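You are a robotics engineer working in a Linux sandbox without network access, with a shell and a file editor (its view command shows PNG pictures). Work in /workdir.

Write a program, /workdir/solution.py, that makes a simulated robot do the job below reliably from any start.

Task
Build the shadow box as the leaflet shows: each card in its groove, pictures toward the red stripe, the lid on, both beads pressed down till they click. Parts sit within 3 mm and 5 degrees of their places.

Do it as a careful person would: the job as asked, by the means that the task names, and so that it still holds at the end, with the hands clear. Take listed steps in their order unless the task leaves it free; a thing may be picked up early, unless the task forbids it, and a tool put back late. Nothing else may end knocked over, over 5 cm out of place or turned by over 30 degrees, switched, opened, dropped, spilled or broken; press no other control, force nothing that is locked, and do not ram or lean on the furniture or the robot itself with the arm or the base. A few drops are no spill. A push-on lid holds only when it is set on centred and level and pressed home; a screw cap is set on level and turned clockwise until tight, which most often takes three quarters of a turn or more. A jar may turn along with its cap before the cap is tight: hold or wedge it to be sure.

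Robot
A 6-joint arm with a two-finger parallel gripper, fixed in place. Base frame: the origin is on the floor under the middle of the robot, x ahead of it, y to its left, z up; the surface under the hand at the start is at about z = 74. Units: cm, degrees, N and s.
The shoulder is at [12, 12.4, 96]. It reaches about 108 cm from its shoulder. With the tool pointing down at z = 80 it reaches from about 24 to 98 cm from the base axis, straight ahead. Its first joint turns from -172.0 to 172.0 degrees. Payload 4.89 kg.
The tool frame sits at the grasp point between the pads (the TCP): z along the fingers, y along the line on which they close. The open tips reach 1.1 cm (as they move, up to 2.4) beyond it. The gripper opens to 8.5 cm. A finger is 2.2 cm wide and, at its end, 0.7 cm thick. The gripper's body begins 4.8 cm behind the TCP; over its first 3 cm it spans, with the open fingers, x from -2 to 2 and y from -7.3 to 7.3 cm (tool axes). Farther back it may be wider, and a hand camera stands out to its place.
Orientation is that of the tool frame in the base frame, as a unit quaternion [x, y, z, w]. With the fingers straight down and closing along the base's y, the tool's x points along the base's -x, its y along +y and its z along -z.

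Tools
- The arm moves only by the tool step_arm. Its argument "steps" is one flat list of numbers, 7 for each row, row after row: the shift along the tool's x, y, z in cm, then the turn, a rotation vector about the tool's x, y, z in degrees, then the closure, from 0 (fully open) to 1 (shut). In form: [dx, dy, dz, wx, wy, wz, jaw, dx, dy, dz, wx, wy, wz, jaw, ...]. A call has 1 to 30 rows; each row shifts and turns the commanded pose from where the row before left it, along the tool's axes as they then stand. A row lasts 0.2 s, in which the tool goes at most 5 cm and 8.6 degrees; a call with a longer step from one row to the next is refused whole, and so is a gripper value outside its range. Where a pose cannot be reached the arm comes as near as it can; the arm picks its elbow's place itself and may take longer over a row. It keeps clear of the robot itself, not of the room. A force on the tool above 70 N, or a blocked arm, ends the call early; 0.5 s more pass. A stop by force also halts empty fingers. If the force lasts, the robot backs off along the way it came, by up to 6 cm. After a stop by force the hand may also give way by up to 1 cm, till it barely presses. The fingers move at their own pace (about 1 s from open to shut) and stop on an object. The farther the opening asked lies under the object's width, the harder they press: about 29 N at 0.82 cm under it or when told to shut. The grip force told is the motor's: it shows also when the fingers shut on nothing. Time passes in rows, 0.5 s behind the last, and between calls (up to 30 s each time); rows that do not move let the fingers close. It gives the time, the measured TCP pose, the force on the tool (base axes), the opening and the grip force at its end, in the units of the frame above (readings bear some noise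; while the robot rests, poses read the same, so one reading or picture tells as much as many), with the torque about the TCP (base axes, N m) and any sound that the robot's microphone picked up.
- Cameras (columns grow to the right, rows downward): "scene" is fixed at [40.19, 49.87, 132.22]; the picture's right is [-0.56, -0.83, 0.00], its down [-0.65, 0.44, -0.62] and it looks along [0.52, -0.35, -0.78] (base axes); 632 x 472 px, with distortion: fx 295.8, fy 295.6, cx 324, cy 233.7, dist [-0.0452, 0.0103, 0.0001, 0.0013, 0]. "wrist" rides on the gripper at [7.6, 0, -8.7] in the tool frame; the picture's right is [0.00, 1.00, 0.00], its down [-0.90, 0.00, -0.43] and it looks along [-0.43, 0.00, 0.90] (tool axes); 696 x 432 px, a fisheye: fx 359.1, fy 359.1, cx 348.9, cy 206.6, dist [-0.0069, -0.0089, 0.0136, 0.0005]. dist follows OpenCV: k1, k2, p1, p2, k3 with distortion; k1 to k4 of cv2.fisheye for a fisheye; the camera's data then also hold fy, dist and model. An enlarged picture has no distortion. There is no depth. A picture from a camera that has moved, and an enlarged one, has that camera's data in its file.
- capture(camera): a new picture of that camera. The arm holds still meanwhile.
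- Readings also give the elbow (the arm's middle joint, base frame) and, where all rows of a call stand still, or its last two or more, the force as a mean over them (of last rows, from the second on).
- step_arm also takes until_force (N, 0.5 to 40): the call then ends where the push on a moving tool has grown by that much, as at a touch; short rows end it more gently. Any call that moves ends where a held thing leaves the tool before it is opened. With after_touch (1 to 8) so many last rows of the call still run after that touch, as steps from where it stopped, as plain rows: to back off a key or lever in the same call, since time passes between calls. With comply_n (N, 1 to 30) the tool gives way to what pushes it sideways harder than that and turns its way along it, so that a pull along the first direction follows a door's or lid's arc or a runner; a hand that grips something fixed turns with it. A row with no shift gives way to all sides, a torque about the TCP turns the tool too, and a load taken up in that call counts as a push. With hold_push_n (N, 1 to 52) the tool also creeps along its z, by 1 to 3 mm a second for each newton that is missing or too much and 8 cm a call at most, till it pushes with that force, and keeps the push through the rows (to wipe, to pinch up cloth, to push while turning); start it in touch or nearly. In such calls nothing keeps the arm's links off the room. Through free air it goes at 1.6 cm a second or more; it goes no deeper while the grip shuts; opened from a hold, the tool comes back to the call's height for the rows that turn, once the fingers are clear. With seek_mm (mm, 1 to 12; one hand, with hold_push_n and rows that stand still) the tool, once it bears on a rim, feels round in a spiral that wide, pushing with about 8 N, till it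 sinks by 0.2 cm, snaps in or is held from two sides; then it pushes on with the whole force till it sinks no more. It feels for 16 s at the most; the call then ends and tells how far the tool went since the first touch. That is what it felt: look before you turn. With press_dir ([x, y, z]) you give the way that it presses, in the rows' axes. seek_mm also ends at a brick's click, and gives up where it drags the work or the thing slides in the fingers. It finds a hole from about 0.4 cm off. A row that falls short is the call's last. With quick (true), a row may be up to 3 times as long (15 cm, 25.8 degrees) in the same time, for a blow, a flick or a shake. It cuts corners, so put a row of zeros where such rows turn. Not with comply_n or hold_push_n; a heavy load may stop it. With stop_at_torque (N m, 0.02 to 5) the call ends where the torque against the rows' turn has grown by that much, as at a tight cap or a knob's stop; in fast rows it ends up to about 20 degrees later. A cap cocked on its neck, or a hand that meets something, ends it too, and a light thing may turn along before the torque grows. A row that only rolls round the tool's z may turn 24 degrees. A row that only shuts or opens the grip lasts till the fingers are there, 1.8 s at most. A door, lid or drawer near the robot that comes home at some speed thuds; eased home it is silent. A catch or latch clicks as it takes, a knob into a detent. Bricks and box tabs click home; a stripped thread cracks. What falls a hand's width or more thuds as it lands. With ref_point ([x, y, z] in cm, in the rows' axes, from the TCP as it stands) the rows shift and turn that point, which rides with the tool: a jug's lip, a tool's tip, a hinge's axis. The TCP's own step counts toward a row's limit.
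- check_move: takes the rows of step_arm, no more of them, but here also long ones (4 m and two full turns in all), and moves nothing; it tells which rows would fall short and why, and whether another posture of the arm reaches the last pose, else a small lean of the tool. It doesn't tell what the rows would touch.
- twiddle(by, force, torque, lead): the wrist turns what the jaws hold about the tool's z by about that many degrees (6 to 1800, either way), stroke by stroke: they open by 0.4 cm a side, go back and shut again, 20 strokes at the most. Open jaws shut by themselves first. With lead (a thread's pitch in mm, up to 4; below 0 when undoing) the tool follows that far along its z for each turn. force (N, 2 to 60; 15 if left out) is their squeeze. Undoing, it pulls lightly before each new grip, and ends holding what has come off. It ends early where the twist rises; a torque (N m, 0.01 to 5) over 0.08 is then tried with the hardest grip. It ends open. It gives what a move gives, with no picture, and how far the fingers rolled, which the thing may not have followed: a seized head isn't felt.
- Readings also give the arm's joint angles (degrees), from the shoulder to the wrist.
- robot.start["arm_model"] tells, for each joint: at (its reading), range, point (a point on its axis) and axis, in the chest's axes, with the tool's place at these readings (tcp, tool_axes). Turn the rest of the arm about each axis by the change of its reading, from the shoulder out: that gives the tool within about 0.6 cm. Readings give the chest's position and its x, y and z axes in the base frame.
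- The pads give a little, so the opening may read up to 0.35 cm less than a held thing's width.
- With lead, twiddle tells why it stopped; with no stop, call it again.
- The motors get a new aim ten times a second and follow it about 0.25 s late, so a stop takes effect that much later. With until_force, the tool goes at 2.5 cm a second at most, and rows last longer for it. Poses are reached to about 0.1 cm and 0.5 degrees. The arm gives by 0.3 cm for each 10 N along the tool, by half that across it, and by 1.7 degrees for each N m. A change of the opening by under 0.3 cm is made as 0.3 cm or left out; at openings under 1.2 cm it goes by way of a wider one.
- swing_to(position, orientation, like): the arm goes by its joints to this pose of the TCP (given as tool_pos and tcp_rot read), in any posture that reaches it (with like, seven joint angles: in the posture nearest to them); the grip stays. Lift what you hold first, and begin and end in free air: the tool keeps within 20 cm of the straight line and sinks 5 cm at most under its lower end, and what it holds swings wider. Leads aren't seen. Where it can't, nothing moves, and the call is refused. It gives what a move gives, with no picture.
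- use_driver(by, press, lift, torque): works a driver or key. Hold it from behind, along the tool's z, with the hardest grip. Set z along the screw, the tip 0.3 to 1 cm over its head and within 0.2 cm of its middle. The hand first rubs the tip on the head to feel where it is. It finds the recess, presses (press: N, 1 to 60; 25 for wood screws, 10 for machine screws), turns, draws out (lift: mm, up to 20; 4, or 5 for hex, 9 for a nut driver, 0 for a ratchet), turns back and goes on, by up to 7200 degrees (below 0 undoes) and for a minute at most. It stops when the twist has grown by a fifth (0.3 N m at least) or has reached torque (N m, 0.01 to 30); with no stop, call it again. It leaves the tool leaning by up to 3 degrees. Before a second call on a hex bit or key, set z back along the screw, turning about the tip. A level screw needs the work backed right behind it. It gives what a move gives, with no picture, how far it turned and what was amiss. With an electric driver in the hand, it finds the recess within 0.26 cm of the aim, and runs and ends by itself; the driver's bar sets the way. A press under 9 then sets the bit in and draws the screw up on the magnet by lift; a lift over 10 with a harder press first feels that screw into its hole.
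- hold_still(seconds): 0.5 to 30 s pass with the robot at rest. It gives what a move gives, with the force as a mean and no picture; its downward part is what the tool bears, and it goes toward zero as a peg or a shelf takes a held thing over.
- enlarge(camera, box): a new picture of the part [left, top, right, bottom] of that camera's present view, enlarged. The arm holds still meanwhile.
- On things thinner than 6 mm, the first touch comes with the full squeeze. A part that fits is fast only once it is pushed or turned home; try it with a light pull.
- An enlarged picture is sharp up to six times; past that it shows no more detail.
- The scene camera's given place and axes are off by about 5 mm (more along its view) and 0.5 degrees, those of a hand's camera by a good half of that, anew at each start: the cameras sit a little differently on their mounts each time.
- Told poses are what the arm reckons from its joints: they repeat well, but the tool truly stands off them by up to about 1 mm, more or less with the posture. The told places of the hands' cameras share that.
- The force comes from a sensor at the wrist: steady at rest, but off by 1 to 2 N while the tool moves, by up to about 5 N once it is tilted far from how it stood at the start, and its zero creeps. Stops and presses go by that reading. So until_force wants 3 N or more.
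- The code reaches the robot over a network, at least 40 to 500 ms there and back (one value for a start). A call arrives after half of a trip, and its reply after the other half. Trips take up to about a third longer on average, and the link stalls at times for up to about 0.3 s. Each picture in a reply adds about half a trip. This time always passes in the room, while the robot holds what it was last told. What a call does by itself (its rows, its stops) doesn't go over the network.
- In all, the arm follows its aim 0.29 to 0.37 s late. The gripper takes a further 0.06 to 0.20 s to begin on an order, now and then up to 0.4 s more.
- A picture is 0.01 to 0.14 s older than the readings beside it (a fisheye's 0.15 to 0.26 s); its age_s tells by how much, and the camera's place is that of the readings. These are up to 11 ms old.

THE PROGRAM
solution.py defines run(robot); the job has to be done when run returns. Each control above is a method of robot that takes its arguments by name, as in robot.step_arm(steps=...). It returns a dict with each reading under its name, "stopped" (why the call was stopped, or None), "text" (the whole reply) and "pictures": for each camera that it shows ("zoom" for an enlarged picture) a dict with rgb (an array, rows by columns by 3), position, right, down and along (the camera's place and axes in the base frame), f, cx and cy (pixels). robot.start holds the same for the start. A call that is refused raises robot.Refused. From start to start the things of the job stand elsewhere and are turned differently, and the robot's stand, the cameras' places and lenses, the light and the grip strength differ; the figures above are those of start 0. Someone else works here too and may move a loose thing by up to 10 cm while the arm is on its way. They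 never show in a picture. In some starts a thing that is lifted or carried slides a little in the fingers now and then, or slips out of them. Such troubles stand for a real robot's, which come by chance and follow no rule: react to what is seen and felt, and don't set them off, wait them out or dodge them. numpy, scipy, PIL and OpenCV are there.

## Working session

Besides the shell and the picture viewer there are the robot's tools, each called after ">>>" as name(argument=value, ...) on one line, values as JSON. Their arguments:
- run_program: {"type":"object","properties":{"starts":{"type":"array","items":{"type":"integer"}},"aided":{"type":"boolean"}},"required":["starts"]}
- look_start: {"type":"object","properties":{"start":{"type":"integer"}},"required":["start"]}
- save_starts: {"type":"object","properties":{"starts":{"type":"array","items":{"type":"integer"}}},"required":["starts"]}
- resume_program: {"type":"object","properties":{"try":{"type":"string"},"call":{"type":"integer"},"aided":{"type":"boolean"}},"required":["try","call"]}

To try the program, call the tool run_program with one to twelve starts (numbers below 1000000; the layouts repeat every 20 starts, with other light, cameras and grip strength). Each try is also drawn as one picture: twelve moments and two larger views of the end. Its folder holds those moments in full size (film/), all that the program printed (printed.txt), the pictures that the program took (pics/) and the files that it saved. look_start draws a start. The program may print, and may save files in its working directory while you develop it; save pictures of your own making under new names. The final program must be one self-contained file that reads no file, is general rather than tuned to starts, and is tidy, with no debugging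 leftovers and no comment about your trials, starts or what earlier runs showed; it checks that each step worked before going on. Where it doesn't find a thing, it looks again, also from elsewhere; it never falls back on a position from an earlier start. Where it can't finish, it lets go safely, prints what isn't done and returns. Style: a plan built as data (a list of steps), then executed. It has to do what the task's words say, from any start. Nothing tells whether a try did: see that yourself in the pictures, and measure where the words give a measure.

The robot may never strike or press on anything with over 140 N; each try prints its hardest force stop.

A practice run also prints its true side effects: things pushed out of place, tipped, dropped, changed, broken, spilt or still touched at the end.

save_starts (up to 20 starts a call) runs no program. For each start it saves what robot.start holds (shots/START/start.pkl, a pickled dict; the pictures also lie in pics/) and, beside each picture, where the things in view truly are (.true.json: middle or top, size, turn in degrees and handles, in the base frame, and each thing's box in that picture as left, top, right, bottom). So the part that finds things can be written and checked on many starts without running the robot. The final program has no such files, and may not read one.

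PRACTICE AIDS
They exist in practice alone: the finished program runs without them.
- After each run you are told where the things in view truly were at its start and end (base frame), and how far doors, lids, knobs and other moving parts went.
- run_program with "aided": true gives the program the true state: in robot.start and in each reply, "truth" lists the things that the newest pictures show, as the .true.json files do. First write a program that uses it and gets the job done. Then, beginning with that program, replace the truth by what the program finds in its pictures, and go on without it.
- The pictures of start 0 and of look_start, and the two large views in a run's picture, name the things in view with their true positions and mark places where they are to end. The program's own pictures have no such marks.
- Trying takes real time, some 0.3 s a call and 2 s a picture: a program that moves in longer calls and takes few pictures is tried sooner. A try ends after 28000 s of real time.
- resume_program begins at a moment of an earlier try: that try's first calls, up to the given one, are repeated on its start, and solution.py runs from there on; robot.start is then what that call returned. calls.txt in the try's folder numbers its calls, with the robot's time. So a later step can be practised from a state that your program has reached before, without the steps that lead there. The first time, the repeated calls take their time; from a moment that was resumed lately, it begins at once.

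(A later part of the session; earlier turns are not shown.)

```bash
cd /workdir && cat src/50_arm.py src/55_bench.py
```

```text
# ---------------------------------------------------------------- the arm

class Chain:
    """The arm's joints, to tell beforehand whether and in which posture a path can be followed."""

    def __init__(self, start):
        model = start["arm_model"]
        chest = framed(start["chest axes"], start["chest position"])
        self.used = np.flatnonzero(np.any(model["axis"], axis=1))
        self.rest, self.limits = np.array(model["at"])[self.used], np.array(model["range"])[self.used]
        self.points = carry(chest, np.array(model["point"])[self.used])
        self.axes = np.array(model["axis"])[self.used] @ chest[:3, :3].T
        self.tool = chest @ framed(model["tool_axes"], model["tcp"])

    def posture(self, joints):
        """The tool's pose, and a point and the direction of each joint's axis."""
        T, points, axes = np.eye(4), [], []
        for point, axis, turn in zip(self.points, self.axes, joints - self.rest):
            points.append(carry(T, point))
            axes.append(T[:3, :3] @ axis)
            T = T @ nudge([*point, *axis * turn]) @ shift(*-point)
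        return T @ self.tool, np.array(points), np.array(axes)

    def reach(self, target, joints):
        """The joint angles for a pose near the given ones, or None."""
        for _ in range(8):
            T, points, axes = self.posture(joints)
            error = (step_between(T, target).reshape(2, 3) @ T[:3, :3].T).ravel()
            J = np.vstack([np.radians(np.cross(axes, T[:3, 3] - points)).T, axes.T])
            if np.abs(error).max() < 0.05:
                inside = np.all((joints > self.limits[:, 0] + 4) & (joints < self.limits[:, 1] - 4))
                return joints if inside and np.linalg.svd(J, compute_uv=False)[-1] > 0.06 else None
            joints = joints + np.linalg.solve(J.T @ J + 1e-3 * np.eye(6), J.T @ error)
        return None

    def follow(self, path, joints):
        """The joint angles along a path, or None where it leaves the reach or whips a joint round."""
        postures = []
        for target in path:
            before, joints = joints, self.reach(target, joints)
            if joints is None or np.abs(joints - before).max() > 25:
                return None
            postures.append(joints)
        return postures

    def wrist_points(self, joints):
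        """Points along the forearm and the wrist."""
        points = self.posture(joints)[1][2:]
        return np.concatenate([np.linspace(a, b, 5) for a, b in zip(points, points[1:])])


def line(A, B, stride, turn=7.5):
    """Poses from A (left out) to B on a straight line. The hand twists the way that spares its last joint."""
    def split(T):
        arm = np.degrees(np.arctan2(T[1, 3], T[0, 3]) - np.arcsin(SHOULDER_OFFSET / max(np.hypot(*T[:2, 3]), 20)))
        twist = np.degrees(np.arctan2(T[1, 0] + T[0, 1], T[0, 0] - T[1, 1]))
        return np.r_[T[:3, 3], arm + (twist - arm) % 360, step_between(pointing_down(twist), T)[3:]]

    a, b = split(A), split(B)
    if norm(step_between(A, B)[3:]) < 20:
        b[3] = a[3] + (b[3] - a[3] + 180) % 360 - 180
    n = int(max(norm((b - a)[:3]) / stride, norm((b - a)[3:]) / turn)) + 1
    return [shift(*v[:3]) @ pointing_down(v[3]) @ nudge([0, 0, 0, *v[4:]]) for v in np.linspace(a, b, n + 1)[1:]]


def route(A, B, height):
    """The three legs of a way from A to B: straight up to the height, across, and straight down."""
    corners = [A] + [shift(z=max(0, height - T[2, 3])) @ T for T in (A, B)] + [B]
    return [[] if np.allclose(P, Q) else line(P, Q, stride) for P, Q, stride in zip(corners, corners[1:], (2, 3, 2))]


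class Arm:
    """Moves the tool through poses, works the fingers and takes the pictures."""

    def __init__(self, robot):
        self.robot, self.reading, self.chain = robot, robot.start, Chain(robot.start)
        self.jaw, self.clicked, self.offset = 0.0, False, np.zeros(3)
        self.lens, self.cast = np.zeros(7), np.zeros(3, np.float32)

    @property
    def pose(self):
        axes = Rotation.from_quat(self.reading["tcp_rot"]).as_matrix().T
        return framed(axes, self.reading["tool_pos"] + self.offset)

    @property
    def joints(self):
        return np.array(self.reading["joint angles"])[self.chain.used]

    @property
    def opening(self):
        return self.reading["gripper_width"]

    @property
    def force(self):
        return np.array(self.reading.get("mean force", self.reading["force"]))

    def follow(self, path, **options):
        """Runs through the poses. Returns whether something in the way stopped the hand."""
        poses = [self.pose] + list(path)
        rows = [[*step_between(A, B), self.jaw] for A, B in zip(poses, poses[1:])]
        for i in range(0, len(rows), 30):
            self.reading = self.robot.step_arm(steps=np.ravel(rows[i:i + 30]).tolist(), **options)
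            self.clicked |= "snap" in self.reading["text"]
            if "left the tool" in (self.reading["stopped"] or ""):
                raise Trouble("it slipped out of the fingers")
            if self.reading["stopped"]:
                return True
        return False

    def slide(self, target, stride=1.5, force=None):
        """Goes straight to a pose, or until it meets the force. Returns whether it did."""
        return self.follow(line(self.pose, target, stride), **({"until_force": force} if force else {}))

    def rise(self, by, stride=1.5, force=None):
        return self.slide(shift(z=by) @ self.pose, stride, force)

    def lower(self, by, stride, force):
        return self.rise(-by, stride, force)

    def settle(self, target, point):
        """Brings the tool to a pose, and then a point of it (tool's frame) exactly to its place."""
        self.slide(target, 1.0)
        for _ in range(3):
            error = carry(target, point) - carry(self.pose, point)
            if norm(error) < 0.025:
                break
            self.slide(shift(*error) @ self.pose)

    def press_till_click(self):
        """Presses down ever harder, up to 35 N, and eases off again."""
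        for _ in range(8):
            if not self.clicked and self.force[2] < 35:
                self.rise(-0.25, 0.1)
        self.rise(0.025 * max(self.force[2], 0), 0.2)

    def open_to(self, opening):
        self.jaw = float(np.clip(1 - opening / FULL_OPENING, 0, 1))
        self.reading = self.robot.step_arm(steps=[0, 0, 0, 0, 0, 0, self.jaw] * 3)

    def look(self, points=None, margin=0.0):
        """A picture of the hand's camera; with points, an enlarged one that takes them in with a margin."""
        self.reading = self.robot.hold_still(seconds=0.5)
        if points is None:
            picture = self.robot.capture(camera="wrist")["pictures"]["wrist"]
        else:
            whole = View(self.robot.start["pictures"]["wrist"], lens=self.lens)
            whole.told = self.pose @ MOUNT
            uv = whole.pixels(points)
            half = min(np.ptp(uv, axis=0).max() / 2 + 10 + margin * whole.scale(points[0]), whole.size.min() / 2)
            middle = np.clip((uv.min(0) + uv.max(0)) / 2, half, whole.size - half)
            box = [int(v) for v in (*middle - half, *middle + half)]
            picture = self.robot.enlarge(camera="wrist", box=box)["pictures"]["zoom"]
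        view = View(picture, self.opening, self.lens, self.cast)
        self.offset = view.tool[:3, 3] - self.reading["tool_pos"]
        return view

    def look_from_room(self):
        return View(self.robot.capture(camera="scene")["pictures"]["scene"])


# ---------------------------------------------------------------- the place of work

FEELING_ROUND = [(0, 0), (0, 1), (0, -1), (1, 0), (-1, 0), (1, 1), (-1, -1), (1, -1), (-1, 1)]


class Part:
    """A loose thing and where it was seen last."""

    def __init__(self, shape, name=None):
        self.shape, self.name, self.pose = shape, name, None
        self.sure, self.done, self.misfits = False, False, 0

    def points(self, pose=None):
        return carry(self.pose if pose is None else pose, self.shape.points)


# A way to take a part, in the part's frame: the tool's pose as the fingers shut, where its approach starts,
# its pose once the part has settled in the grip, and (in the base frame) poses that the part may be put down in.
Grasp = namedtuple("Grasp", "pose before hold goals")


def viewpoint(target, heading, lean, distance):
    """The tool's pose from which the hand's camera sees the target well clear of the fingers."""
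    sight = np.add(CAMERA_PLACE, distance * np.array([-0.26, 0, 0.965]))
    return shift(*target) @ pointing_down(heading, lean) @ shift(*-sight)


class Bench:
    """Knows where things are, and moves the hand between them."""

    def __init__(self, robot):
        self.arm, self.kit = Arm(robot), np.eye(4)
        self.parts = {name: Part(CARD, name) for name in CARD_LINES}
        self.parts.update({"lid": Part(LID), "first bead": Part(BEAD), "second bead": Part(BEAD),
                           "leaflet": Part(leaflet_shape(0.5)), "case": Part(ROUGH_CASE)})
        self.case = self.parts["case"]
        self.held, self.in_hand, self.failed = None, None, []

    def loose(self, *left_out):
        """The solids of the loose things."""
        parts = [part for part in self.parts.values() if part.pose is not None and part not in left_out]
        poses = [self.arm.pose @ self.in_hand if part is self.held else part.pose for part in parts]
        return [solid for part, pose in zip(parts, poses) for solid in moved_solids(pose, part.shape.solids)]

    def things(self, *left_out):
        return moved_solids(self.kit, FITTINGS) + self.loose(*left_out)

    def ground(self):
        return moved_solids(self.kit, GROUND)

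    def room(self, poses, opening, *left_out, load=()):
        """For each pose of the tool, how far the hand and its load stay from everything else."""
        balls = np.vstack([hand_balls(round(opening, 1)), np.insert(np.reshape(load, (-1, 3)), 3, 0.8, axis=1)])
        points = carry_all(np.reshape(poses, (-1, 4, 4)), balls[:, :3])
        return (distance_to(self.ground() + self.things(self.held, *left_out), points) - balls[:, 3]).min(1)

    def wrist_room(self, postures):
        wrist = np.vstack([self.arm.chain.wrist_points(posture) for posture in postures])
        return distance_to(self.ground() + self.things(self.held), wrist).min()

    def way(self, start, joints, target, opening, *left_out, load=()):
        """A free path that the arm can follow and the joint angles at its end, or None."""
        if any(near(target, pose, 0.5, 4) for pose in self.failed):
            return None
        ends = min(self.room([start, target], opening, *left_out).min() - 0.1, 0.3)
        routes = (route(start, target, self.kit[2, 3] + height) for height in (0, 10, 15, 19, 23, 27, 32, 38, 44))
        free = (up + across + down for up, across, down in routes
                if self.room(across + [(up or [start])[-1]], opening, *left_out, load=load).min() > 0.8
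                and self.room(up + down + [target], opening, *left_out).min() > ends)
        for path in islice(free, 3):
            postures = self.arm.chain.follow([start] + path, joints)
            if postures and self.wrist_room(postures[::-2]) > min(7, self.wrist_room([joints]) - 0.5):
                return path, postures[-1]
        return None

    def try_to_go(self, target):
        """Travels to the pose if there is a free way. Returns whether there was."""
        arm = self.arm
        load = () if self.held is None else self.held.points(self.in_hand)[::4]
        way = self.way(arm.pose, arm.joints, target, arm.opening, load=load)
        if way and (arm.follow(way[0]) or not near(arm.pose, target, 1, 3)):
            self.failed.append(target)
            raise Trouble("the hand was stopped on its way")
        return bool(way)

    def go(self, targets):
        """Travels to the first of the poses that there is a way to, and returns its number."""
        for i, target in enumerate(targets):
            if self.room(target, self.arm.opening)[0] > 0.1 and self.try_to_go(target):
                return i
        raise Trouble("the hand can't get there")

    def look_from(self, sides, count, points, distance, in_sight=0.0, margin=0.0):
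        """Pictures of the points from the first so many sides (heading, lean) that the arm gets to."""
        views, middle = [], (points.min(0) + points.max(0)) / 2
        for heading, lean in sides:
            pose = viewpoint(middle, heading_of(self.kit) + heading, lean, distance)
            eye = carry(pose, CAMERA_PLACE)
            free = np.mean(first_hit(eye, points - eye, self.things()) > 0.9)
            if len(views) < count and free >= in_sight and self.room(pose, FULL_OPENING)[0] > 1.5 and self.try_to_go(pose):
                if self.arm.jaw:
                    self.arm.open_to(FULL_OPENING)
                views.append(self.arm.look(points, margin))
        return views

    def look_round(self, place):
        """Wide pictures of the surroundings of a place, from several sides."""
        points = ring(*place[:2], self.kit[2, 3] + 3, 19)[:, 0]
        sides = [(180, 20), (125, 5), (235, 5), (180, -10), (90, 0), (270, 0), (150, 20), (210, 20), (90, -20), (270, -20)]
        return self.look_from(sides, 4, points, 46)

    def move_case(self, pose):
        """Notes where the case stands, with all that is fitted to it."""
        motion = pose @ inv(self.case.pose)
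        for part in self.parts.values():
            if part.done or part is self.case:
                part.pose = motion @ part.pose

    def find_kit(self):
        """Finds the board from afar, then it and the case from close by, and tunes the hand's camera on the case."""
        arm = self.arm
        kit, support = find_board(arm.look_from_room())
        self.kit = self.case.pose = kit if support > 0.4 else shift(60, 0, TABLE_Z + BOARD_THICKNESS)
        arm.open_to(FULL_OPENING)
        for x, y in ((-12, 0), (-12, 25), (-12, -25), (-22, 0)):
            if self.try_to_go(self.kit @ shift(x, y, 38) @ pointing_down(180)):
                view = arm.look()
                kit, support = max((fit_pose([view], BARE_BOARD, guess, [3, 3, 0.3, 0.01, 0.01, 3], (20, 12, 8, 5, 3))
                                    for guess in (self.kit, find_board(view)[0])), key=lambda fit: fit[1])
                if support > 0.45:
                    break
        else:
            raise Trouble("the board wasn't found")
        self.kit = self.case.pose = kit
        wood = view.sample(view.pixels(carry(kit, np.linspace(BARE_BOARD.points, BARE_BOARD.points / 2, 5)[1:])))
        arm.cast = arm.cast + np.median(wood - wood[..., 1:2], axis=(0, 1))
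        self.parts["leaflet"].pose, _ = find_leaflet(View(view.picture, arm.opening, cast=arm.cast), kit)
        self.fit_case([view], 0.5)
        sides = [(145, 25), (215, 25), (270, -5), (90, -5), (180, 10), (180, 30)]
        views = self.look_from(sides, 4, self.case.points(), 29)
        lens, case, support = calibrate(views, self.case.pose, self.loose(self.case))
        if len(views) < 3 or support < 0.45:
            raise Trouble("the views of the case don't agree")
        arm.lens, self.case.pose = lens, case
        self.kit = case if near(kit, case, 1.2, 2) else shift(z=case[2, 3] - kit[2, 3]) @ kit

    def fit_board(self, views):
        spread = [0.3, 0.3, 1e-3, 1e-3, 1e-3, 0.4]
        kit, support = fit_pose(views, BOARD_WITH_STANDS, self.kit, spread, (12, 8, 5, 3, 2), self.loose())
        if support > 0.35:
            self.kit = kit

    def fit_case(self, views, needed):
        """Measures anew just where the case stands, seeking it farther off if it has moved."""
        lid, cover = self.parts["lid"], self.loose(self.case, *[part for part in self.parts.values() if part.done])
        shape, spread = CLOSED_CASE if lid.done else CASE, np.array([0.3, 0.3, 1e-3, 1e-3, 1e-3, 0.6])
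        fits = [fit_pose(views, shape, self.case.pose, spread, (7, 5, 3, 2), cover)]
        for factor, blur, tries in ((2, 0.3, 2000), (16, 0.8, 20000)):
            if fits[-1][1] < needed:
                fits.append(search_pose(views, shape, self.case.pose, factor * spread, blur, cover, tries))
        pose, support = max(fits, key=lambda fit: fit[1])
        if support < 0.35:
            raise Trouble("the case isn't where it was")
        self.move_case(pose)

    def track_case(self):
        """Looks at the case from where the hand is. It must be close to where it was."""
        before = self.case.pose
        self.fit_case([self.arm.look(self.case.points())], 0.5)
        if not near(before, self.case.pose, 1, 4):
            raise Trouble("the case has been moved")

    def choose_grasp(self, part, opening, release, grasps):
        """The first of the grasps, with a goal of it, that the hand has room and reach for; else None."""
        arm, grasps = self.arm, list(grasps)
        for first in range(0, len(grasps), 60):
            batch = grasps[first:first + 60]
            for grasp, room in zip(batch, self.room([part.pose @ grasp.pose for grasp in batch], opening, part)):
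                before = part.pose @ grasp.before
                approach = room > 0.03 and line(before, part.pose @ grasp.pose, 0.7)
                if not approach or self.room([before] + approach, opening, part).min() < 0.03:
                    continue
                goals = [goal for goal in grasp.goals if self.room(goal @ grasp.hold, release, part)[0] > 0]
                way = goals and self.way(arm.pose, arm.joints, before, opening)
                postures = way and arm.chain.follow(approach, way[1])
                load = part.points(inv(grasp.hold))[::4]
                for goal in goals[:6] if postures else ():
                    if self.way(approach[-1], postures[-1], goal @ grasp.hold, release, part, load=load):
                        return grasp, goal
        return None

    def take(self, part, opening, grasp, widths, look_again, margin=0.0):
        """Goes to the part, measures it once more, grips it and lifts it a little."""
        arm = self.arm
        arm.open_to(opening)
        self.go([part.pose @ grasp.before])
        pose, support = look_again(arm.look(part.points(), margin))
        if support < 0.3 or norm(pose[:3, 3] - part.pose[:3, 3]) > 0.8:
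            raise Trouble("it isn't where it was")
        part.pose = pose
        arm.settle(pose @ grasp.before, [0, 0, TIP])
        if arm.slide(pose @ grasp.pose, 0.4, force=4) and not near(arm.pose, pose @ grasp.pose, 0.3, 3):
            self.failed.append(pose @ grasp.before)
            arm.slide(pose @ grasp.before)
            raise Trouble("the fingers met something")
        arm.open_to(0)
        if not widths[0] < arm.opening < widths[1]:
            arm.open_to(opening)
            arm.slide(pose @ grasp.before)
            raise Trouble("the fingers missed it")
        self.held, self.in_hand = part, inv(grasp.hold)
        if arm.rise(2.5, 0.5, force=8) and arm.rise(1.5, 0.5, force=8):
            self.failed.append(pose @ grasp.before)
            arm.slide(pose @ grasp.pose, 0.5, force=25)
            self.let_go(opening)
            raise Trouble("it is caught")

    def note_held(self, pose, support):
        """Notes how the held part was seen to sit in the fingers."""
        if support < 0.3:
            raise Trouble("it has slid too far in the fingers")
        self.in_hand = inv(self.arm.pose) @ pose

    def held_pose(self):
        return self.arm.pose @ self.in_hand

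    def height_over(self, goal):
        return (self.held_pose() - goal)[2, 3]

    def sink(self, goal, height, stride):
        """Lowers the held part to a height over the goal, also past a mere rub. Returns whether it met a stop."""
        for _ in range(4):
            before = self.height_over(goal)
            if self.arm.opening < 0.1:
                raise Trouble("it slipped out of the fingers")
            if not self.arm.lower(before - height, stride, 4.5):
                return False
            if self.height_over(goal) < 0.15 or self.height_over(goal) > before - 0.15:
                break
        return True

    def fit_in(self, place, measure, depth, step, goes):
        """Lowers the held part into a place that deep, feeling round in steps where it stands up on a rim.

        Before each go, `measure` looks from just above; `place` tells the pose that the part is to have.
        """
        for x, y in FEELING_ROUND[:goes + 2 * self.held.misfits]:
            self.go([shift(z=depth + 2.4) @ place() @ inv(self.in_hand)])
            measure()
            goal = shift(*self.kit[:3, :3] @ (step * x, step * y, 0)) @ place()
            foot = carry(inv(goal), [*goal[:2, 3], self.held.points(goal)[:, 2].min()])
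            self.arm.settle(shift(z=depth + 1.6) @ goal @ inv(self.in_hand), carry(self.in_hand, foot))
            legs = [(depth - 1, 0.12), (1.5, 0.5)] * (depth > 3) + [(-1, 0.1)]
            any(self.sink(goal, height, stride) for height, stride in legs)
            if self.height_over(goal) < min(depth - 0.5, 2.5):
                return
            self.arm.rise(depth + 2.4 - self.height_over(goal), 0.7)
        self.held.misfits += 1
        raise Trouble("it doesn't go into its place")

    def let_go(self, opening):
        """Opens the fingers and draws them back."""
        self.held.pose, self.held = self.held_pose(), None
        self.arm.open_to(opening)
        self.arm.slide(self.arm.pose @ shift(z=-3), 0.7)

    def set_down(self, goal, opening):
        """Carries the held part over the goal, lowers it till it rests and lets go."""
        self.go([shift(z=2.5) @ goal @ inv(self.in_hand)])
        self.arm.settle(shift(z=2.5) @ goal @ inv(self.in_hand), self.in_hand[:3, 3])
        self.arm.lower(3.3, 0.15, 3)
        self.let_go(opening)
```

```bash
cd /workdir && cat src/60_job.py; cat dev/dbg.py dev/drops.py
```

```text
# ---------------------------------------------------------------- the job

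SEARCH_PLACES = [(3, -26), (3, 24), (0, 0), (-18, 22), (-18, -22), (8, 46), (3, -46), (20, 0)]
CLOSE_SIDES = [(180, 25), (90, 25), (270, 25), (0, 20), (135, 25), (225, 25), (45, 20), (315, 20),
               (180, 0), (90, 0), (270, 0), (90, -30), (270, -30), (45, -30), (0, -30)]
CARD_OPENING, BEAD_OPENING = 1.8, 3.2
BITES = [(0, 1.9), (0, 1.2), (20, 1.5), (35, 1.3), (20, 0.9), (35, 0.85), (50, 1.0), (35, 0.55)]
FREE_SPOTS = [(3, 34, 0), (-3, 32, 0), (-1, -31, 0), (7, -31, 0), (3, -36, 0)]


def card_grasp(goals, side, flip, lean, along=0.0, tilt=0.0, depth=1.9):
    """The fingers on the faces of a card, `depth` inside the edge that lies `side` degrees round from its top.

    The hand leans in the card's plane by `lean`. To get under a lying card it is turned about the edge by `tilt`.
    """
    edge = spin("z", side) @ shift(CARD_HALF[side % 180 // 90], along)
    hand = shift(-depth) @ spin("y", 90) @ pointing_down(90 + flip, lean) @ shift(z=-TIP)
    pose = edge @ spin("y", -tilt) @ shift(z=np.sign(tilt) * (CARD_OPENING / 2 - 0.12)) @ hand
    return Grasp(pose, shift(*(depth + 1.5) * edge[:3, 0]) @ pose, edge @ hand, goals)


def turn_of(pose):
    """How many quarter turns a card is from standing upright; 3 if it doesn't stand on an edge."""
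    return 3 if np.abs(pose[2, :2]).max() < 0.98 else 1 - int(round(pose[2, 0]))


def straight_grasp(pose, goals):
    return Grasp(pose, pose @ shift(z=-3.5), pose, goals)


class Job(Bench):
    """The steps of the plan. Each returns whether its part is now in place, and is called until it is."""

    def slot(self, stand):
        return self.kit @ shift(*stand) @ UPRIGHT

    def seat(self, groove):
        return self.case.pose @ shift((2.5 - groove) * GROOVE_PITCH, 0, CASE_FLOOR) @ UPRIGHT

    def survey(self):
        """Finds the kit, tells the cards in the stands apart, and notes where lid and beads are."""
        self.find_kit()
        cards = [self.parts[name] for name in CARD_LINES]
        for x, y in SEARCH_PLACES[:2]:
            views = self.look_round(carry(self.kit, (x, y, 0)))
            self.fit_board(views)
            for stand in (stand for stand in STANDS if stand[1] * y > 0):
                pose, support = self.fit_standing_card(views, self.slot(stand))
                if support > 0.3:
                    card = max(cards, key=lambda card: self.way_round(card, views, pose, pose)[1])
                    card.pose, card.sure = self.way_round(card, views, pose, pose)[0], True
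                    cards.remove(card)
            self.note_beads(views)
            if self.parts["lid"].pose is None:
                self.spot_lid(self.parts["lid"], views, None)

    # ---- finding the parts

    def search(self, part, spot):
        """Looks for a part that isn't known to be anywhere: round its last place first, then all over the table."""
        last, part.pose = part.pose, None
        places = carry(self.kit, [(x, y, 0) for x, y in SEARCH_PLACES])
        if last is not None:
            places = [last[:3, 3], *sorted(places, key=lambda place: norm(place - last[:3, 3]))]
        for place in places:
            views = self.look_round(place)
            self.fit_board(views)
            self.note_beads(views)
            if spot(part, views, last):
                return
        raise Trouble("it is nowhere to be seen")

    def fit_standing_card(self, views, guess):
        return search_pose(views, CARD, guess, [0.1, 0.3, 0.15, 0.3, 0.7, 0.3], 0.2, self.things())

    def way_round(self, card, views, pose, last):
        """Which way round the card would lie at this pose, and how well that agrees with the views."""
        cover, poses, looks = self.things(card), [pose @ flip for flip in FLIPS], (CARD_LOOKS[card.name], BACK_LOOK)
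        score = [mark_score(views, card.name, T, cover) + 0.6 * look_score(views, T, CARD_HALF, looks, cover)
                 + (0 if last is None else 0.01 * np.trace(last[:3, :3].T @ T[:3, :3])) for T in poses]
        return poses[np.argmax(score)], max(score)

    def spot_card(self, card, views, last):
        slots = [self.slot(stand) for stand in STANDS] + [self.seat(groove) for groove in range(6)]
        slots = [pose for pose in slots if np.median(distance_to(self.loose(), card.points(pose))) > 0.5]
        fits = [self.fit_standing_card(views, pose) for pose in slots if views[0].sees(pose[None, :3, 3])[0]]
        looks = CARD_LOOKS[card.name], BACK_LOOK
        fits.append(find_plate(views, CARD, CARD_HALF, looks, self.ground(), self.things()))
        pose, support = max(fits, key=lambda fit: fit[1])
        if support > 0.5:
            card.pose, card.sure = self.way_round(card, views, pose, last)[0], True
        return card.sure

    def spot_lid(self, lid, views, last):
        pose, support = find_plate(views, LID, CASE_HALF, (LID_LOOK, LID_LOOK), self.ground(), self.things())
        if support > 0.5:
            lid.pose, lid.sure = pose, True
        return lid.sure

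    def note_beads(self, views):
        """Takes the round red things that two views agree on for the beads that are still to be fitted."""
        beads = [part for part in self.parts.values() if part.shape is BEAD]
        leaflet = self.parts["leaflet"]
        solids = self.ground() + self.things(leaflet, *beads)
        seen = [place for view in views for place in spot_beads(view, solids)
                if view.sees(place[None], moved_solids(leaflet.pose, leaflet.shape.solids))[0]]
        places = []
        for place in seen:
            alike = [other for other in seen if norm(other - place) < 1.3]
            taken = places + [bead.pose[:3, 3] for bead in beads if bead.done]
            if len(alike) > 1 and all(norm(other - place) > 1.5 for other in taken):
                places.append(np.mean(alike, axis=0))
        for bead, place in zip([bead for bead in beads if not bead.done], places):
            bead.pose, bead.sure = shift(*place), False

    def spot_bead(self, bead, views=None, last=None):
        """Looks closely at the place of a bead, to tell how it lies."""
        if bead.pose is None:
            return False
        rough, bead.pose, sights = bead.pose[:3, 3], None, []
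        for view in self.look_from(CLOSE_SIDES, 3, rough + BEAD.points, 28, in_sight=0.7, margin=4):
            places = spot_beads(view, self.ground() + self.things())
            sights += [(view, min(places, key=lambda place: norm(place - rough)))] if places else []
        if len(sights) < 2:
            return False
        views, places = zip(*sights)
        pose, support = fit_bead(views, crossing([view.eye for view in views], places))
        if support > 0.45:
            bead.pose, bead.sure = shift(*pose[:3, 3]) if tilt_of(pose) < 20 else pose, True
        return bead.sure

    # ---- the cards

    def take_card(self, card, grasp):
        def look_again(view):
            spread = [0.1, 0.15, 0.2, 0.7, 0.7, 0.3]
            return fit_pose([view], CARD, card.pose, spread, (16, 10, 6, 3, 2), self.things(card))

        self.take(card, CARD_OPENING, grasp, (0.1, 1.5), look_again)

    def insert_card(self, card, groove):
        if not card.sure:
            self.search(card, self.spot_card)
        if near(card.pose, self.seat(groove), 0.3, 4):
            return True
        grasps = [card_grasp([self.seat(groove)], 0, flip, lean) for lean in (14, 22, 30) for flip in (0, 180)]
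        choice = turn_of(card.pose) == 0 and self.choose_grasp(card, CARD_OPENING, 0.7, grasps)
        if not choice:
            return self.stand_card(card)
        self.take_card(card, choice[0])
        self.fit_in(lambda: self.seat(groove), self.track_case, CASE_TOP - CASE_FLOOR, 0.22, 1)
        self.let_go(0.7)
        view = self.arm.look(card.points(self.seat(groove)))
        card.pose, support = fit_pose([view], CARD, self.seat(groove), [0.1] * 6, (7, 5, 3, 2), self.things(card))
        card.sure = support > 0.3
        return card.sure and near(card.pose, self.seat(groove), 0.3, 4)

    def card_rests(self, card):
        """The poses in which the card can stand in the free stands, the most upright and the nearest first."""
        turns = [(0, 0), (90, 2.5), (90, -2.5), (270, 2.5), (270, -2.5), (180, 0)]
        rests = [self.kit @ shift(x, y + aside, CARD_HALF[turn % 180 // 90]) @ spin("z", facing) @ spin("y", -90)
                 @ spin("z", turn) for (x, y), facing, (turn, aside) in product(STANDS, (0, 180), turns)]
        rests = [rest for rest in rests if distance_to(self.loose(card), card.points(rest)).min() > 1]
        return sorted(rests, key=lambda rest: (turn_of(rest), norm((rest - card.pose)[:3, 3])))

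    def card_grasps(self, card):
        """The grasps by which the card can be stood up better than it is, the surest first."""
        rests = np.array(self.card_rests(card))
        turns, ranked = np.array([turn_of(rest) for rest in rests]), []
        for side, flip, lean, along in product((0, 90, 180, 270), (0, 180), (0, 25, -25, 45, -45), (0, 2, -2, 4, -4)):
            from_above = (rests @ card_grasp(None, side, flip, lean).hold)[:, 2, 2] < -0.6
            turn = turns[from_above].min()
            goals = list(rests[from_above & (turns == turn)])
            for (rank, (tilt, depth)), sign in product(enumerate(BITES), (1, -1)):
                if turn < max(turn_of(card.pose), 1) and (tilt or sign > 0):
                    grasp = card_grasp(goals, side, flip, lean, along, sign * tilt, depth)
                    ranked.append((rank + 1.5 * turn + abs(lean) / 30 + abs(along) / 4, grasp))
        return [grasp for _, grasp in sorted(ranked, key=lambda entry: entry[0])]

    def stand_card(self, card):
        """Takes a card by whichever edge the fingers get round, and stands it in a stand."""
        views = self.look_from(CLOSE_SIDES, 3, card.points(), 30, in_sight=0.5, margin=3)
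        self.fit_board(views)
        card.pose, support = search_pose(views, CARD, card.pose, [0.2, 0.2, 0.2, 1, 1, 1], 0.15, self.things(card))
        if support < 0.35:
            raise Trouble("it isn't where it was")
        choice = self.choose_grasp(card, CARD_OPENING, CARD_OPENING, self.card_grasps(card))
        if not choice:
            return self.drag_card(card)
        self.take_card(card, choice[0])
        card.pose = choice[1]
        self.put_card_in_stand(card)
        return False

    def put_card_in_stand(self, card):
        """Stands the held card in the best stand that the hand gets to."""
        rests = [rest for rest in self.card_rests(card) if (rest @ inv(self.in_hand))[2, 2] < -0.6
                 and self.room(rest @ inv(self.in_hand), CARD_OPENING)[0] > 0]
        rest = rests[self.go([shift(z=STAND_HEIGHT + 2.4) @ rest @ inv(self.in_hand) for rest in rests])]
        on_board, jaws = inv(self.kit) @ rest, ring(*rest[:2, 3], self.kit[2, 3], 8)[:, 0]
        self.fit_in(lambda: self.kit @ on_board, lambda: self.fit_board([self.arm.look(jaws)]), STAND_HEIGHT, 0.15, 5)
        self.let_go(CARD_OPENING)
        card.pose, card.sure = self.kit @ on_board, False

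    def drag_card(self, card):
        raise Trouble("there is no way to take it")

    # ---- the lid

    def put_lid_on(self, lid):
        arm = self.arm
        if not lid.sure:
            self.search(lid, self.spot_lid)

        def look_again(view):
            return search_pose([view], LID, lid.pose, [0.2, 0.2, 0.2, 1, 1, 1], 0.2, self.ground() + self.things(lid))

        def measure():
            view = arm.look(lid.points(self.held_pose()))
            self.note_held(*search_pose([view], LID, self.held_pose(), [0.1, 0.1, 0.4, 1.5, 1.5, 1.5], 0.15))

        homes = [self.case.pose @ shift(z=CASE_TOP) @ spin("z", turn) for turn in (0, 180)]
        if any(near(lid.pose, home, 0.25, 2) for home in homes):
            return True
        grasps = [straight_grasp(shift(z=1.0) @ pointing_down(heading, lean) @ shift(z=-TIP - abs(lean) / 60), homes)
                  for lean in (0, -15, 15, -30, 30) for heading in (90, 270, 0, 180, 45, 135, 225, 315)]
        choice = self.choose_grasp(lid, 4.5, 3.2, grasps)
        if not choice:
            raise Trouble("there is no way to take it")
        self.take(lid, 4.5, choice[0], (1.2, 2.6), look_again)
        on_case, depth = inv(self.case.pose) @ choice[1], PEG_TOP - CASE_TOP
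        over = shift(z=depth + 3) @ choice[1] @ inv(self.in_hand)
        self.go(sorted([over @ shift(y=side * 15) for side in (1, -1)], key=lambda T: norm((T - arm.pose)[:3, 3])))
        self.track_case()
        self.fit_in(lambda: self.case.pose @ on_case, measure, depth, 0.15, 5)
        self.let_go(3.2)
        lid.pose, support = look_again(arm.look(lid.points()))
        lid.sure = support > 0.3
        return lid.sure and near(lid.pose, self.case.pose @ on_case, 0.25, 2)

    # ---- the beads

    def take_bead(self, bead, grasp):
        self.take(bead, BEAD_OPENING, grasp, (1.4, 2.6), lambda view: sight_bead(view, bead.pose, [2]), margin=4)

    def press_bead_on(self, bead, side):
        arm = self.arm
        if not bead.sure and not self.spot_bead(bead):
            self.search(bead, self.spot_bead)

        def home():
            return self.case.pose @ shift(0, side * PEG_Y, CASE_TOP + LID_THICKNESS + BEAD_RADIUS)

        def measure():
            self.track_case()
            self.note_held(*sight_bead(arm.look(bead.points(self.held_pose()), margin=4), self.held_pose(), [0, 1]))

        arm.clicked = False
        if tilt_of(bead.pose) < 25 and norm((bead.pose - home())[:3, 3]) < 0.7:
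            return self.push_bead_home(bead, home())
        grasps = []
        for lean, heading in product((0, 12, -12), range(0, 360, 30)):
            pose = pointing_down(heading, lean) @ shift(z=0.7 - abs(lean) / 70 - TIP)
            grasps.append(straight_grasp(pose, [home() @ spin("z", turn - heading) for turn in (180, 90 * side, -90 * side)]))
        choice = tilt_of(bead.pose) < 25 and self.choose_grasp(bead, BEAD_OPENING, 2.8, grasps)
        if not choice:
            return self.turn_bead_up(bead)
        self.take_bead(bead, choice[0])
        turn = inv(home()) @ choice[1]
        self.fit_in(lambda: home() @ turn, measure, PEG_TOP - CASE_TOP - LID_THICKNESS, 0.13, 5)
        arm.press_till_click()
        self.let_go(2.8)
        return self.check_bead(bead, home()) and arm.clicked

    def check_bead(self, bead, home):
        bead.pose, support = sight_bead(self.arm.look(bead.points(home), margin=4), home, [0, 1])
        bead.sure = support > 0.3 and norm((bead.pose - home)[:3, 3]) < 0.7
        return bead.sure

    def push_bead_home(self, bead, home):
        """Presses a bead that sits on its peg down with the shut fingertips."""
        arm = self.arm
        arm.open_to(0)
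        self.go([home @ shift(z=BEAD_RADIUS + 2.5) @ pointing_down(heading) @ shift(z=-TIP) for heading in (180, 90, 270)])
        arm.lower(3, 0.12, 4)
        arm.press_till_click()
        seated = (carry(arm.pose, (0, 0, TIP)) - home[:3, 3])[2] < BEAD_RADIUS + 0.25
        arm.rise(3)
        arm.open_to(BEAD_OPENING)
        return self.check_bead(bead, home) and seated

    def turn_bead_up(self, bead):
        """Sets a bead down on a free spot: upright if one grasp can do that, else on its side."""
        axis, place = bead.pose[:3, 2], shift(*bead.pose[:3, 3])
        toward, ranked = np.degrees(np.arctan2(axis[1], axis[0])), []
        spots = sorted(carry(self.kit, FREE_SPOTS), key=lambda spot: abs(norm(spot[:2]) - 60))
        spots = [spot for spot in spots if distance_to(self.things(bead), spot + (0, 0, 1)) > 4][:2]
        leans = (0, 15, -15, 30, -30, 40, -40)
        for turn, lean, after, aside in product(range(0, 360, 30), leans, leans, (0, 0.3, -0.3, 0.6, -0.6)):
            if turn % 180 == 0 or after == 0:
                pose = inv(bead.pose) @ place @ pointing_down(toward + turn, lean) @ shift(aside, 0, 0.4 - TIP)
                rests = [pointing_down(heading, after) @ inv(pose) for heading in range(0, 360, 45)]
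                left = tilt_of(rests[0])
                rank = max(left, 20) if left < 32 else 50 + abs(left - 90) + (turn % 90 > 0) * 10
                ranked.append((rank + 0.1 * (abs(lean) + abs(after)) + 9 * abs(aside), pose, rests))

        def goals(rests):
            return [shift(*spot[:2], spot[2] - bead.points(rest)[:, 2].min() + rest[2, 3]) @ framed(rest[:3, :3].T, np.zeros(3))
                    for spot in spots for rest in rests]

        grasps = (straight_grasp(pose, goals(rests)) for _, pose, rests in sorted(ranked, key=lambda entry: entry[0]))
        choice = self.choose_grasp(bead, BEAD_OPENING, BEAD_OPENING, grasps)
        if not choice:
            raise Trouble("there is no way to take it")
        self.take_bead(bead, choice[0])
        self.set_down(choice[1], BEAD_OPENING)
        bead.sure = False
        return False

    # ---- running the plan

    def free_hand(self):
        """After a trouble: puts down what is still held, or notes where it was lost."""
        arm, part = self.arm, self.held
        if not part:
            return
        arm.open_to(0)
        try:
            if arm.opening < 0.1:
                arm.rise(3, force=8)
            elif part.shape is CARD:
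                self.put_card_in_stand(part)
            else:
                self.set_down(part.pose, arm.opening + 0.8)
        finally:
            if self.held and arm.opening > 0.1:
                arm.lower(30, 0.5, 4)
                self.let_go(arm.opening + 0.8)
            elif self.held:
                part.pose, self.held = self.held_pose(), None

    def carry_out(self, action, name, *details):
        """Works at one step of the plan. Returns whether it is done."""
        part = self.parts[name]
        for _ in range(ATTEMPTS):
            try:
                self.free_hand()
                part.done = getattr(self, action)(part, *details)
            except Trouble as trouble:
                print(f"{name}: {trouble}")
                part.sure = False
            if part.done:
                return True
        return False


def run(robot):
    job = Job(robot)
    job.survey()
    for step in PLAN:
        if not job.carry_out(*step):
            break


# ======== DEBUG
import time as _time, sys as _sys, pickle as _pickle
_STATE = []
np.set_printoptions(precision=2, suppress=True, linewidth=200)
_LOG = open('log.txt', 'w')
_JOB = [None]; _TRUTH = {}; _DEPTH = [0]
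def _fmt(v):
    if isinstance(v, (float, np.floating)): return f'{v:.2f}'
    if isinstance(v, np.ndarray) and v.shape == (4, 4):
        T = inv(_JOB[0].kit) @ v if _JOB[0] else v
        return f'<{T[:3, 3]} r{Rotation.from_matrix(T[:3, :3]).as_rotvec(degrees=True).round(1)}>'
    if isinstance(v, Part): return str(v.name or [k for k, p in _JOB[0].parts.items() if p is v][0])
    if isinstance(v, Grasp): return f'G{v.pose[:3, 3]}z{v.pose[:3, 2]}x{v.pose[:3, 0]}'
    if isinstance(v, tuple): return '(' + ', '.join(map(_fmt, v)) + ')'
    if isinstance(v, list): return f'[{len(v)}]'
    return str(v)[:150]
def log(*a):
    print('  ' * _DEPTH[0] + ' '.join(v if isinstance(v, str) else _fmt(v) for v in a), file=_LOG, flush=True)
def _shape(a):
    for v in a:
        if isinstance(v, Shape): return [k for k, g in globals().items() if g is v][0]
    return ''
def _wrap_fn(name):
    f = globals()[name]
    def g(*a, **k):
        if _QUIET[0]: return f(*a, **k)
        _QUIET[0] = True; t = _time.time()
        try: r = f(*a, **k)
        finally: _QUIET[0] = False
        guess = a[2] if name in ('fit_pose', 'search_pose') else None
        if name in ('fit_held_card', 'sight_bead'): log('~' + name, 'd(tool)', np.r_[a[0].tool[:3, :3].T @ (r[0] - a[1])[:3, 3], a[0].tool[:3, :3].T @ a[1][:3, :3] @ step_between(a[1], r[0])[3:]], r); return r
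        log('~' + name, _shape(a), r, *(('d', step_between(guess, r[0])) if guess is not None else ()), *([f'{_time.time() - t:.0f}s'] if _time.time() - t > 2 else []))
        return r
    globals()[name] = g
_QUIET = [False]
for _n in ('fit_pose', 'search_pose', 'calibrate', 'find_board', 'find_leaflet', 'find_plate', 'fit_bead', 'sight_bead'): _wrap_fn(_n)
def _wrap_m(cls, name, ret=True):
    f = getattr(cls, name)
    def g(self, *a, **k):
        t = _time.time()
        if not ret or ret == 'both': log('>' + name, *[v for v in a if isinstance(v, (Part, int, str))], f'[call {_SPY[0].n} t={_SPY[0].last["t"]}]')
        _DEPTH[0] += 1
        try: r = f(self, *a, **k)
        finally: _DEPTH[0] -= 1
        if ret: log('<' + name, r, *[v.pose for v in a if isinstance(v, Part) and name.startswith('spot')], *([f'{_time.time() - t:.0f}s'] if _time.time() - t > 3 else []))
        return r
    setattr(cls, name, g)
for _n in ('insert_card', 'put_lid_on', 'press_bead_on'): _wrap_m(Job, _n, 'both')
for _n in ('stand_card', 'turn_bead_up', 'search', 'survey', 'take', 'set_down', 'drag_card', 'put_card_in_stand'):
    if hasattr(Job, _n): _wrap_m(Job, _n, False)
for _n in ('choose_grasp', 'spot_bead', 'spot_card', 'spot_lid'): _wrap_m(Job, _n)
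_init = Job.__init__
def _i(self, r): _init(self, r); _JOB[0] = self
Job.__init__ = _i
_ti = Trouble.__init__
def _t(self, *a): _ti(self, *a); log('!!TROUBLE', *a, f'[call {_SPY[0].n}] line {_sys._getframe(1).f_lineno}')
Trouble.__init__ = _t
_SPY = [None]
class _Spy:
    def __init__(s, r):
        s._r = r; s.start = r.start; s.Refused = r.Refused; s.n = 0; s.seen = {}; s.k = 0; s.last = r.start; _SPY[0] = s; s.pics = 0
    def __getattr__(s, name):
        f = getattr(s._r, name)
        def g(**kw):
            r = f(**kw); s.n += 1
            if name in ('capture', 'enlarge'):
                s.k += 1; log(f'.pic{s.k}'); j = _JOB[0]
                _STATE.append(dict(kit=j.kit, lens=j.arm.lens, cast=j.arm.cast, opening=j.arm.opening, tool=j.arm.pose, in_hand=j.in_hand, held=[k for k, p in j.parts.items() if p is j.held], poses={k: p.pose for k, p in j.parts.items()}, truth=r.get('truth')))
                _pickle.dump(_STATE, open('state.pkl', 'wb'))
                for t in r.get('truth', []):
                    key = (t['name'], tuple(t['centre']), t['yaw'], t['tilt'])
                    old = s.seen.get(t['name'], []); _TRUTH[t['name']] = t
                    if not any(np.abs(np.subtract(key[1], o[1])).max() < 0.15 and abs(key[3] - o[3]) < 2 and abs(key[2] - o[2]) < 2 for o in old[-3:]):
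                        s.seen[t['name']] = old + [key]
                        T = Rotation.from_quat(s.last['tcp_rot']).as_matrix().T @ (np.array(t['centre']) - s.last['tool_pos'])
                        if s.k > 1: log('  =truth', key[0][:12], carry(inv(_JOB[0].kit), key[1]), *key[2:], *(('in tool', T) if np.linalg.norm(T) < 7.5 else ()))
            elif name != 'check_move':
                s.last = r
                extra = [l[:110] for l in r['text'].split('\n') if l.split(':')[0] not in ('t', 'tool_pos', 'tcp_rot', 'force', 'mean force', 'wrist_torque', 'gripper_width', 'finger_force', 'joint angles', 'elbow', 'chest position', 'chest axes') and not l.startswith('joints allow')]
                extra = [l[:17] + ' touch' if 'changed by as much' in l else l for l in extra]
                j = _JOB[0]
                if extra or r['stopped']:
                    j and setattr(j.arm, 'reading', r)
                    log(f'#{s.n}', ';'.join(extra), np.array(r['force']), 'w', r['gripper_width'], *([j.held_pose()] if j and j.held else []))
            return r
        return g
_run = run
def run(robot):
    try: _run(_Spy(robot))
    except Exception:
        import traceback; log(traceback.format_exc()); print('EXC')

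# ======== forced drops with real recovery (test only)
_rng = [None]; _dropped = set()
_fit_in = Job.fit_in
def _drop_fit(job, place, measure, depth, step, goes):
    part, arm = job.held, job.arm
    kind = 'card' if part.shape is CARD else 'lid' if part.shape is LID else 'bead'
    if id(part) in _dropped or kind not in DROP_KINDS or depth == STAND_HEIGHT: return _fit_in(job, place, measure, depth, step, goes)
    _dropped.add(id(part))
    rng = _rng[0] = _rng[0] or np.random.default_rng(int(abs(arm.robot.start['pictures']['scene']['position'][0]) * 1e5) % 100000 + SEED)
    target = shift(z=depth + 2.4) @ place() @ inv(job.in_hand)
    path = job.way(arm.pose, arm.joints, target, arm.opening, load=part.points(job.in_hand)[::4])[0]
    n = int(rng.integers(min(3, len(path)), len(path) + 1)); op = 1 - (arm.opening + 1.1) / 8.5
    rows = [[*step_between(A, B), 1.0 if i < n - 2 else op] for i, (A, B) in enumerate(zip([arm.pose] + path, path[:n + 3]))]
    for i in range(0, len(rows), 30): arm.reading = arm.robot.step_arm(steps=np.ravel(rows[i:i + 30]).tolist())
    log('DROP', part, n, len(path), job.held_pose())
    arm.open_to(arm.opening + 0.3); arm.rise(4)
    raise Trouble('forced drop')
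Job.fit_in = _drop_fit
def _run(robot):
    job = Job(robot); job.survey()
    for step in PLAN:
        if (step[0] != 'insert_card' and DROP_KINDS == ('card',)): break
        ok = job.carry_out(*step); log('RESULT', step[1], ok)
DROP_KINDS, SEED = ('card',), 0
```

```bash
cd /workdir && cat dev/heldset.py dev/t_held.py dev/replay.py; cat brief.sh show.sh build.sh; ls; ls runs 2>/dev/null | tail -20
```

```text
from replay import *
import os
def samples(pattern):
    for d in sorted(glob.glob('/workdir/runs/'+pattern)):
        if not os.path.exists(d+'/state.pkl'): continue
        R=Run(d.split('/')[-1])
        for k,st in enumerate(R.state,1):
            if st['held'] and 'card' in st['held'][0] and st['truth']:
                t=[t for t in st['truth'] if t['name']==st['held'][0]]
                T=st['tool']@st['in_hand']
                if t and T[2,0]>0.99 and (inv(st['kit'])@T)[2,3]>16 and st['opening']>0.1 and abs(st['in_hand'][0,3])<1.5 and t[0]['tilt']<12:
                    yield R,k,st,t[0]
def true_motion(st,t):
    """slide down, lateral shift of the middle toward the camera, unsigned tilt"""
    T=st['tool']@st['in_hand']; d=carry(inv(T),t['centre']); s=np.sign(T[:3,1]@st['tool'][:3,0])
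    return -d[0],s*d[1],t['tilt']
from heldset import *
import sys
from multiprocessing import Pool
NOM=[inv(card_grasp(None,0,f,l).hold) for f in (0,180) for l in (14,22,30)]
S=[]
for R,k,st,t in samples(sys.argv[1]):
    st=dict(st); st['in_hand']=min(NOM,key=lambda N:norm(step_between(N,st['in_hand'])[3:]))
    if norm(carry(inv(st['tool']@st['in_hand']),t['centre']))<3: S.append((R,k,st,t))
def f(i):
    R,k,st,t=S[i]; v=R.view(k); T=v.tool@st["in_hand"]; P,sup=sight_held_card(v,shift(z=-true_motion(st,t)[0])@T)
    s=np.sign(T[:3,1]@st['tool'][:3,0]); d=step_between(T,P); m=true_motion(st,t)
    return (*m,-d[0],s*d[1],s*d[5],sup)
rows=np.array(Pool(2).map(f,range(len(S))))
es,el,et=rows[:,3]-rows[:,0],rows[:,4]-rows[:,1],np.abs(rows[:,5])-rows[:,2]
print(len(rows),'slide err',np.percentile(es,[1,5,25,50,75,95,99]),'\nlat err',np.percentile(el,[1,5,25,50,75,95,99]),'\ntilt err',np.percentile(et,[1,5,25,50,75,95,99]),'\nsupport',np.percentile(rows[:,6],[1,5,50,95]))
bad=np.argsort(-(np.abs(es-np.median(es))/2+np.abs(el)+np.abs(et)/8))[:10]
for i in bad: print(S[i][0].dir[-12:],S[i][1],rows[i])
from tools import load
from sol import *
import glob,pickle,time,json
np.set_printoptions(precision=2,suppress=True,linewidth=180)
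class Run:
    def __init__(s,name):
        s.dir=f'/workdir/runs/{name}'; s.files=[f for f in sorted(glob.glob(s.dir+'/pics/*.png'),key=lambda f:int(f.split('/')[-1].split('_')[0])) if '/000_' not in f]
        s.state=pickle.load(open(s.dir+'/state.pkl','rb'))
        if len(s.files)!=len(s.state): print('count mismatch',len(s.files),len(s.state))
    def view(s,k):
        st=s.state[k-1]; f=s.files[k-1]
        return View(load(f)) if 'scene' in f else View(load(f),st['opening'],st['lens'],s.cast(st))
    def cast(s,st):
        if 'cast' in st: return st['cast']
        if not hasattr(s,'c'):
            v=View(load(s.files[1])); w=v.sample(v.pixels(carry(s.state[3]['kit'],np.linspace(BARE_BOARD.points,BARE_BOARD.points/2,5)[1:]))); s.c=np.median(w-w[...,1:2],axis=(0,1))
        return s.c
    def job(s,k):
        st=s.state[k-1]; start=pickle.load(open('/workdir/shots/%d/start.pkl'%(int(s.dir.split('start')[-1])%20),'rb'))
        class R: pass
        r=R(); r.start=start; j=Job(r); j.kit=st['kit']; j.arm.lens=st['lens']; j.in_hand=st['in_hand']
        j.arm.reading=dict(start,tool_pos=st['tool'][:3,3],tcp_rot=Rotation.from_matrix(st['tool'][:3,:3]).as_quat(),gripper_width=st['opening'])
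        for n,p in st['poses'].items(): j.parts[n].pose=p
        j.held=j.parts[st['held'][0]] if st['held'] else None
        return j
def draw(view,items,scale=1):
    im=cv2.resize(view.picture['rgb'][:,:,::-1].copy(),None,fx=scale,fy=scale,interpolation=cv2.INTER_CUBIC)
    for (shape,pose),col in zip(items,[(0,255,0),(255,0,255),(255,255,0),(0,255,255)]*5):
        p=carry(pose,shape.points); p=p[view.sees(p,moved_solids(pose,shape.solids))]
        for u in (view.pixels(p)+.5)*scale-.5: cv2.circle(im,tuple((u*16).round().astype(int)),12,col,-1,cv2.LINE_AA,4)
    return im
#!/bin/bash
# brief.sh run from-pattern [n]
./show.sh $1 "$2" 5000 200 | grep -E "DROP|=truth|choose_grasp|TROUBLE|<spot|RESULT|>drag|>put_card|>take|Traceback|Error|left the" | grep -v "in tool.*\] 0$" | sed 's/ card//; s/\[call \([0-9]*\)[^]]*\]/@\1/; s/ line [0-9]*//; s/^ *//' | cut -c1-${4:-150} | head -${3:-60}
#!/bin/bash
# show.sh run from-pattern [n]
awk -v p="$2" '$0~p{f=1} f' /workdir/runs/$1/log.txt | grep -v "^ *\.pic" | sed 's/  */ /g; s/\[ /[/g; s/ \]/]/g; s/-0\. /0 /g; s/-0\.\]/0]/g; s/ 0\. / 0 /g' | cut -c1-${4:-170} | head -${3:-60}
#!/bin/bash
cd /workdir; cat src/*.py > dev/sol.py; cp dev/sol.py solution.py
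for f in "$@"; do cat dev/$f.py >> solution.py; done
brief.sh
build.sh
dev
mont.py
old
pics
runs
shots
show.sh
solution.py
src
start0
tab.py
016_start11
016_start12
016_start14
016_start2
016_start3
016_start5
016_start6
016_start7
016_start8
016_start9
017_start0
017_start12
017_start13
017_start17
017_start6
017_start8
018_start10
018_start2
018_start6
018_start9
```

```bash
cd /workdir && ls -t dev | head -20; ls -t pics | head
```

```text
t_tmp.py
t_held.py
sol.py
heldset.py
dbg.py
drops.py
t_drop.py
replay.py
t_tint.py
dropstat.py
t_bh.py
ed.py
t_lid.py
t_prof.py
t_side.py
exp1.py
nocards.py
t_bead2.py
t_bead.py
t_blk.py
m2.png
m.png
a.png
lid9.png
lid0.png
b.png
m_wrist_18.png
m_wrist_9.png
m_wrist_0.png
m_scene_18.png
```

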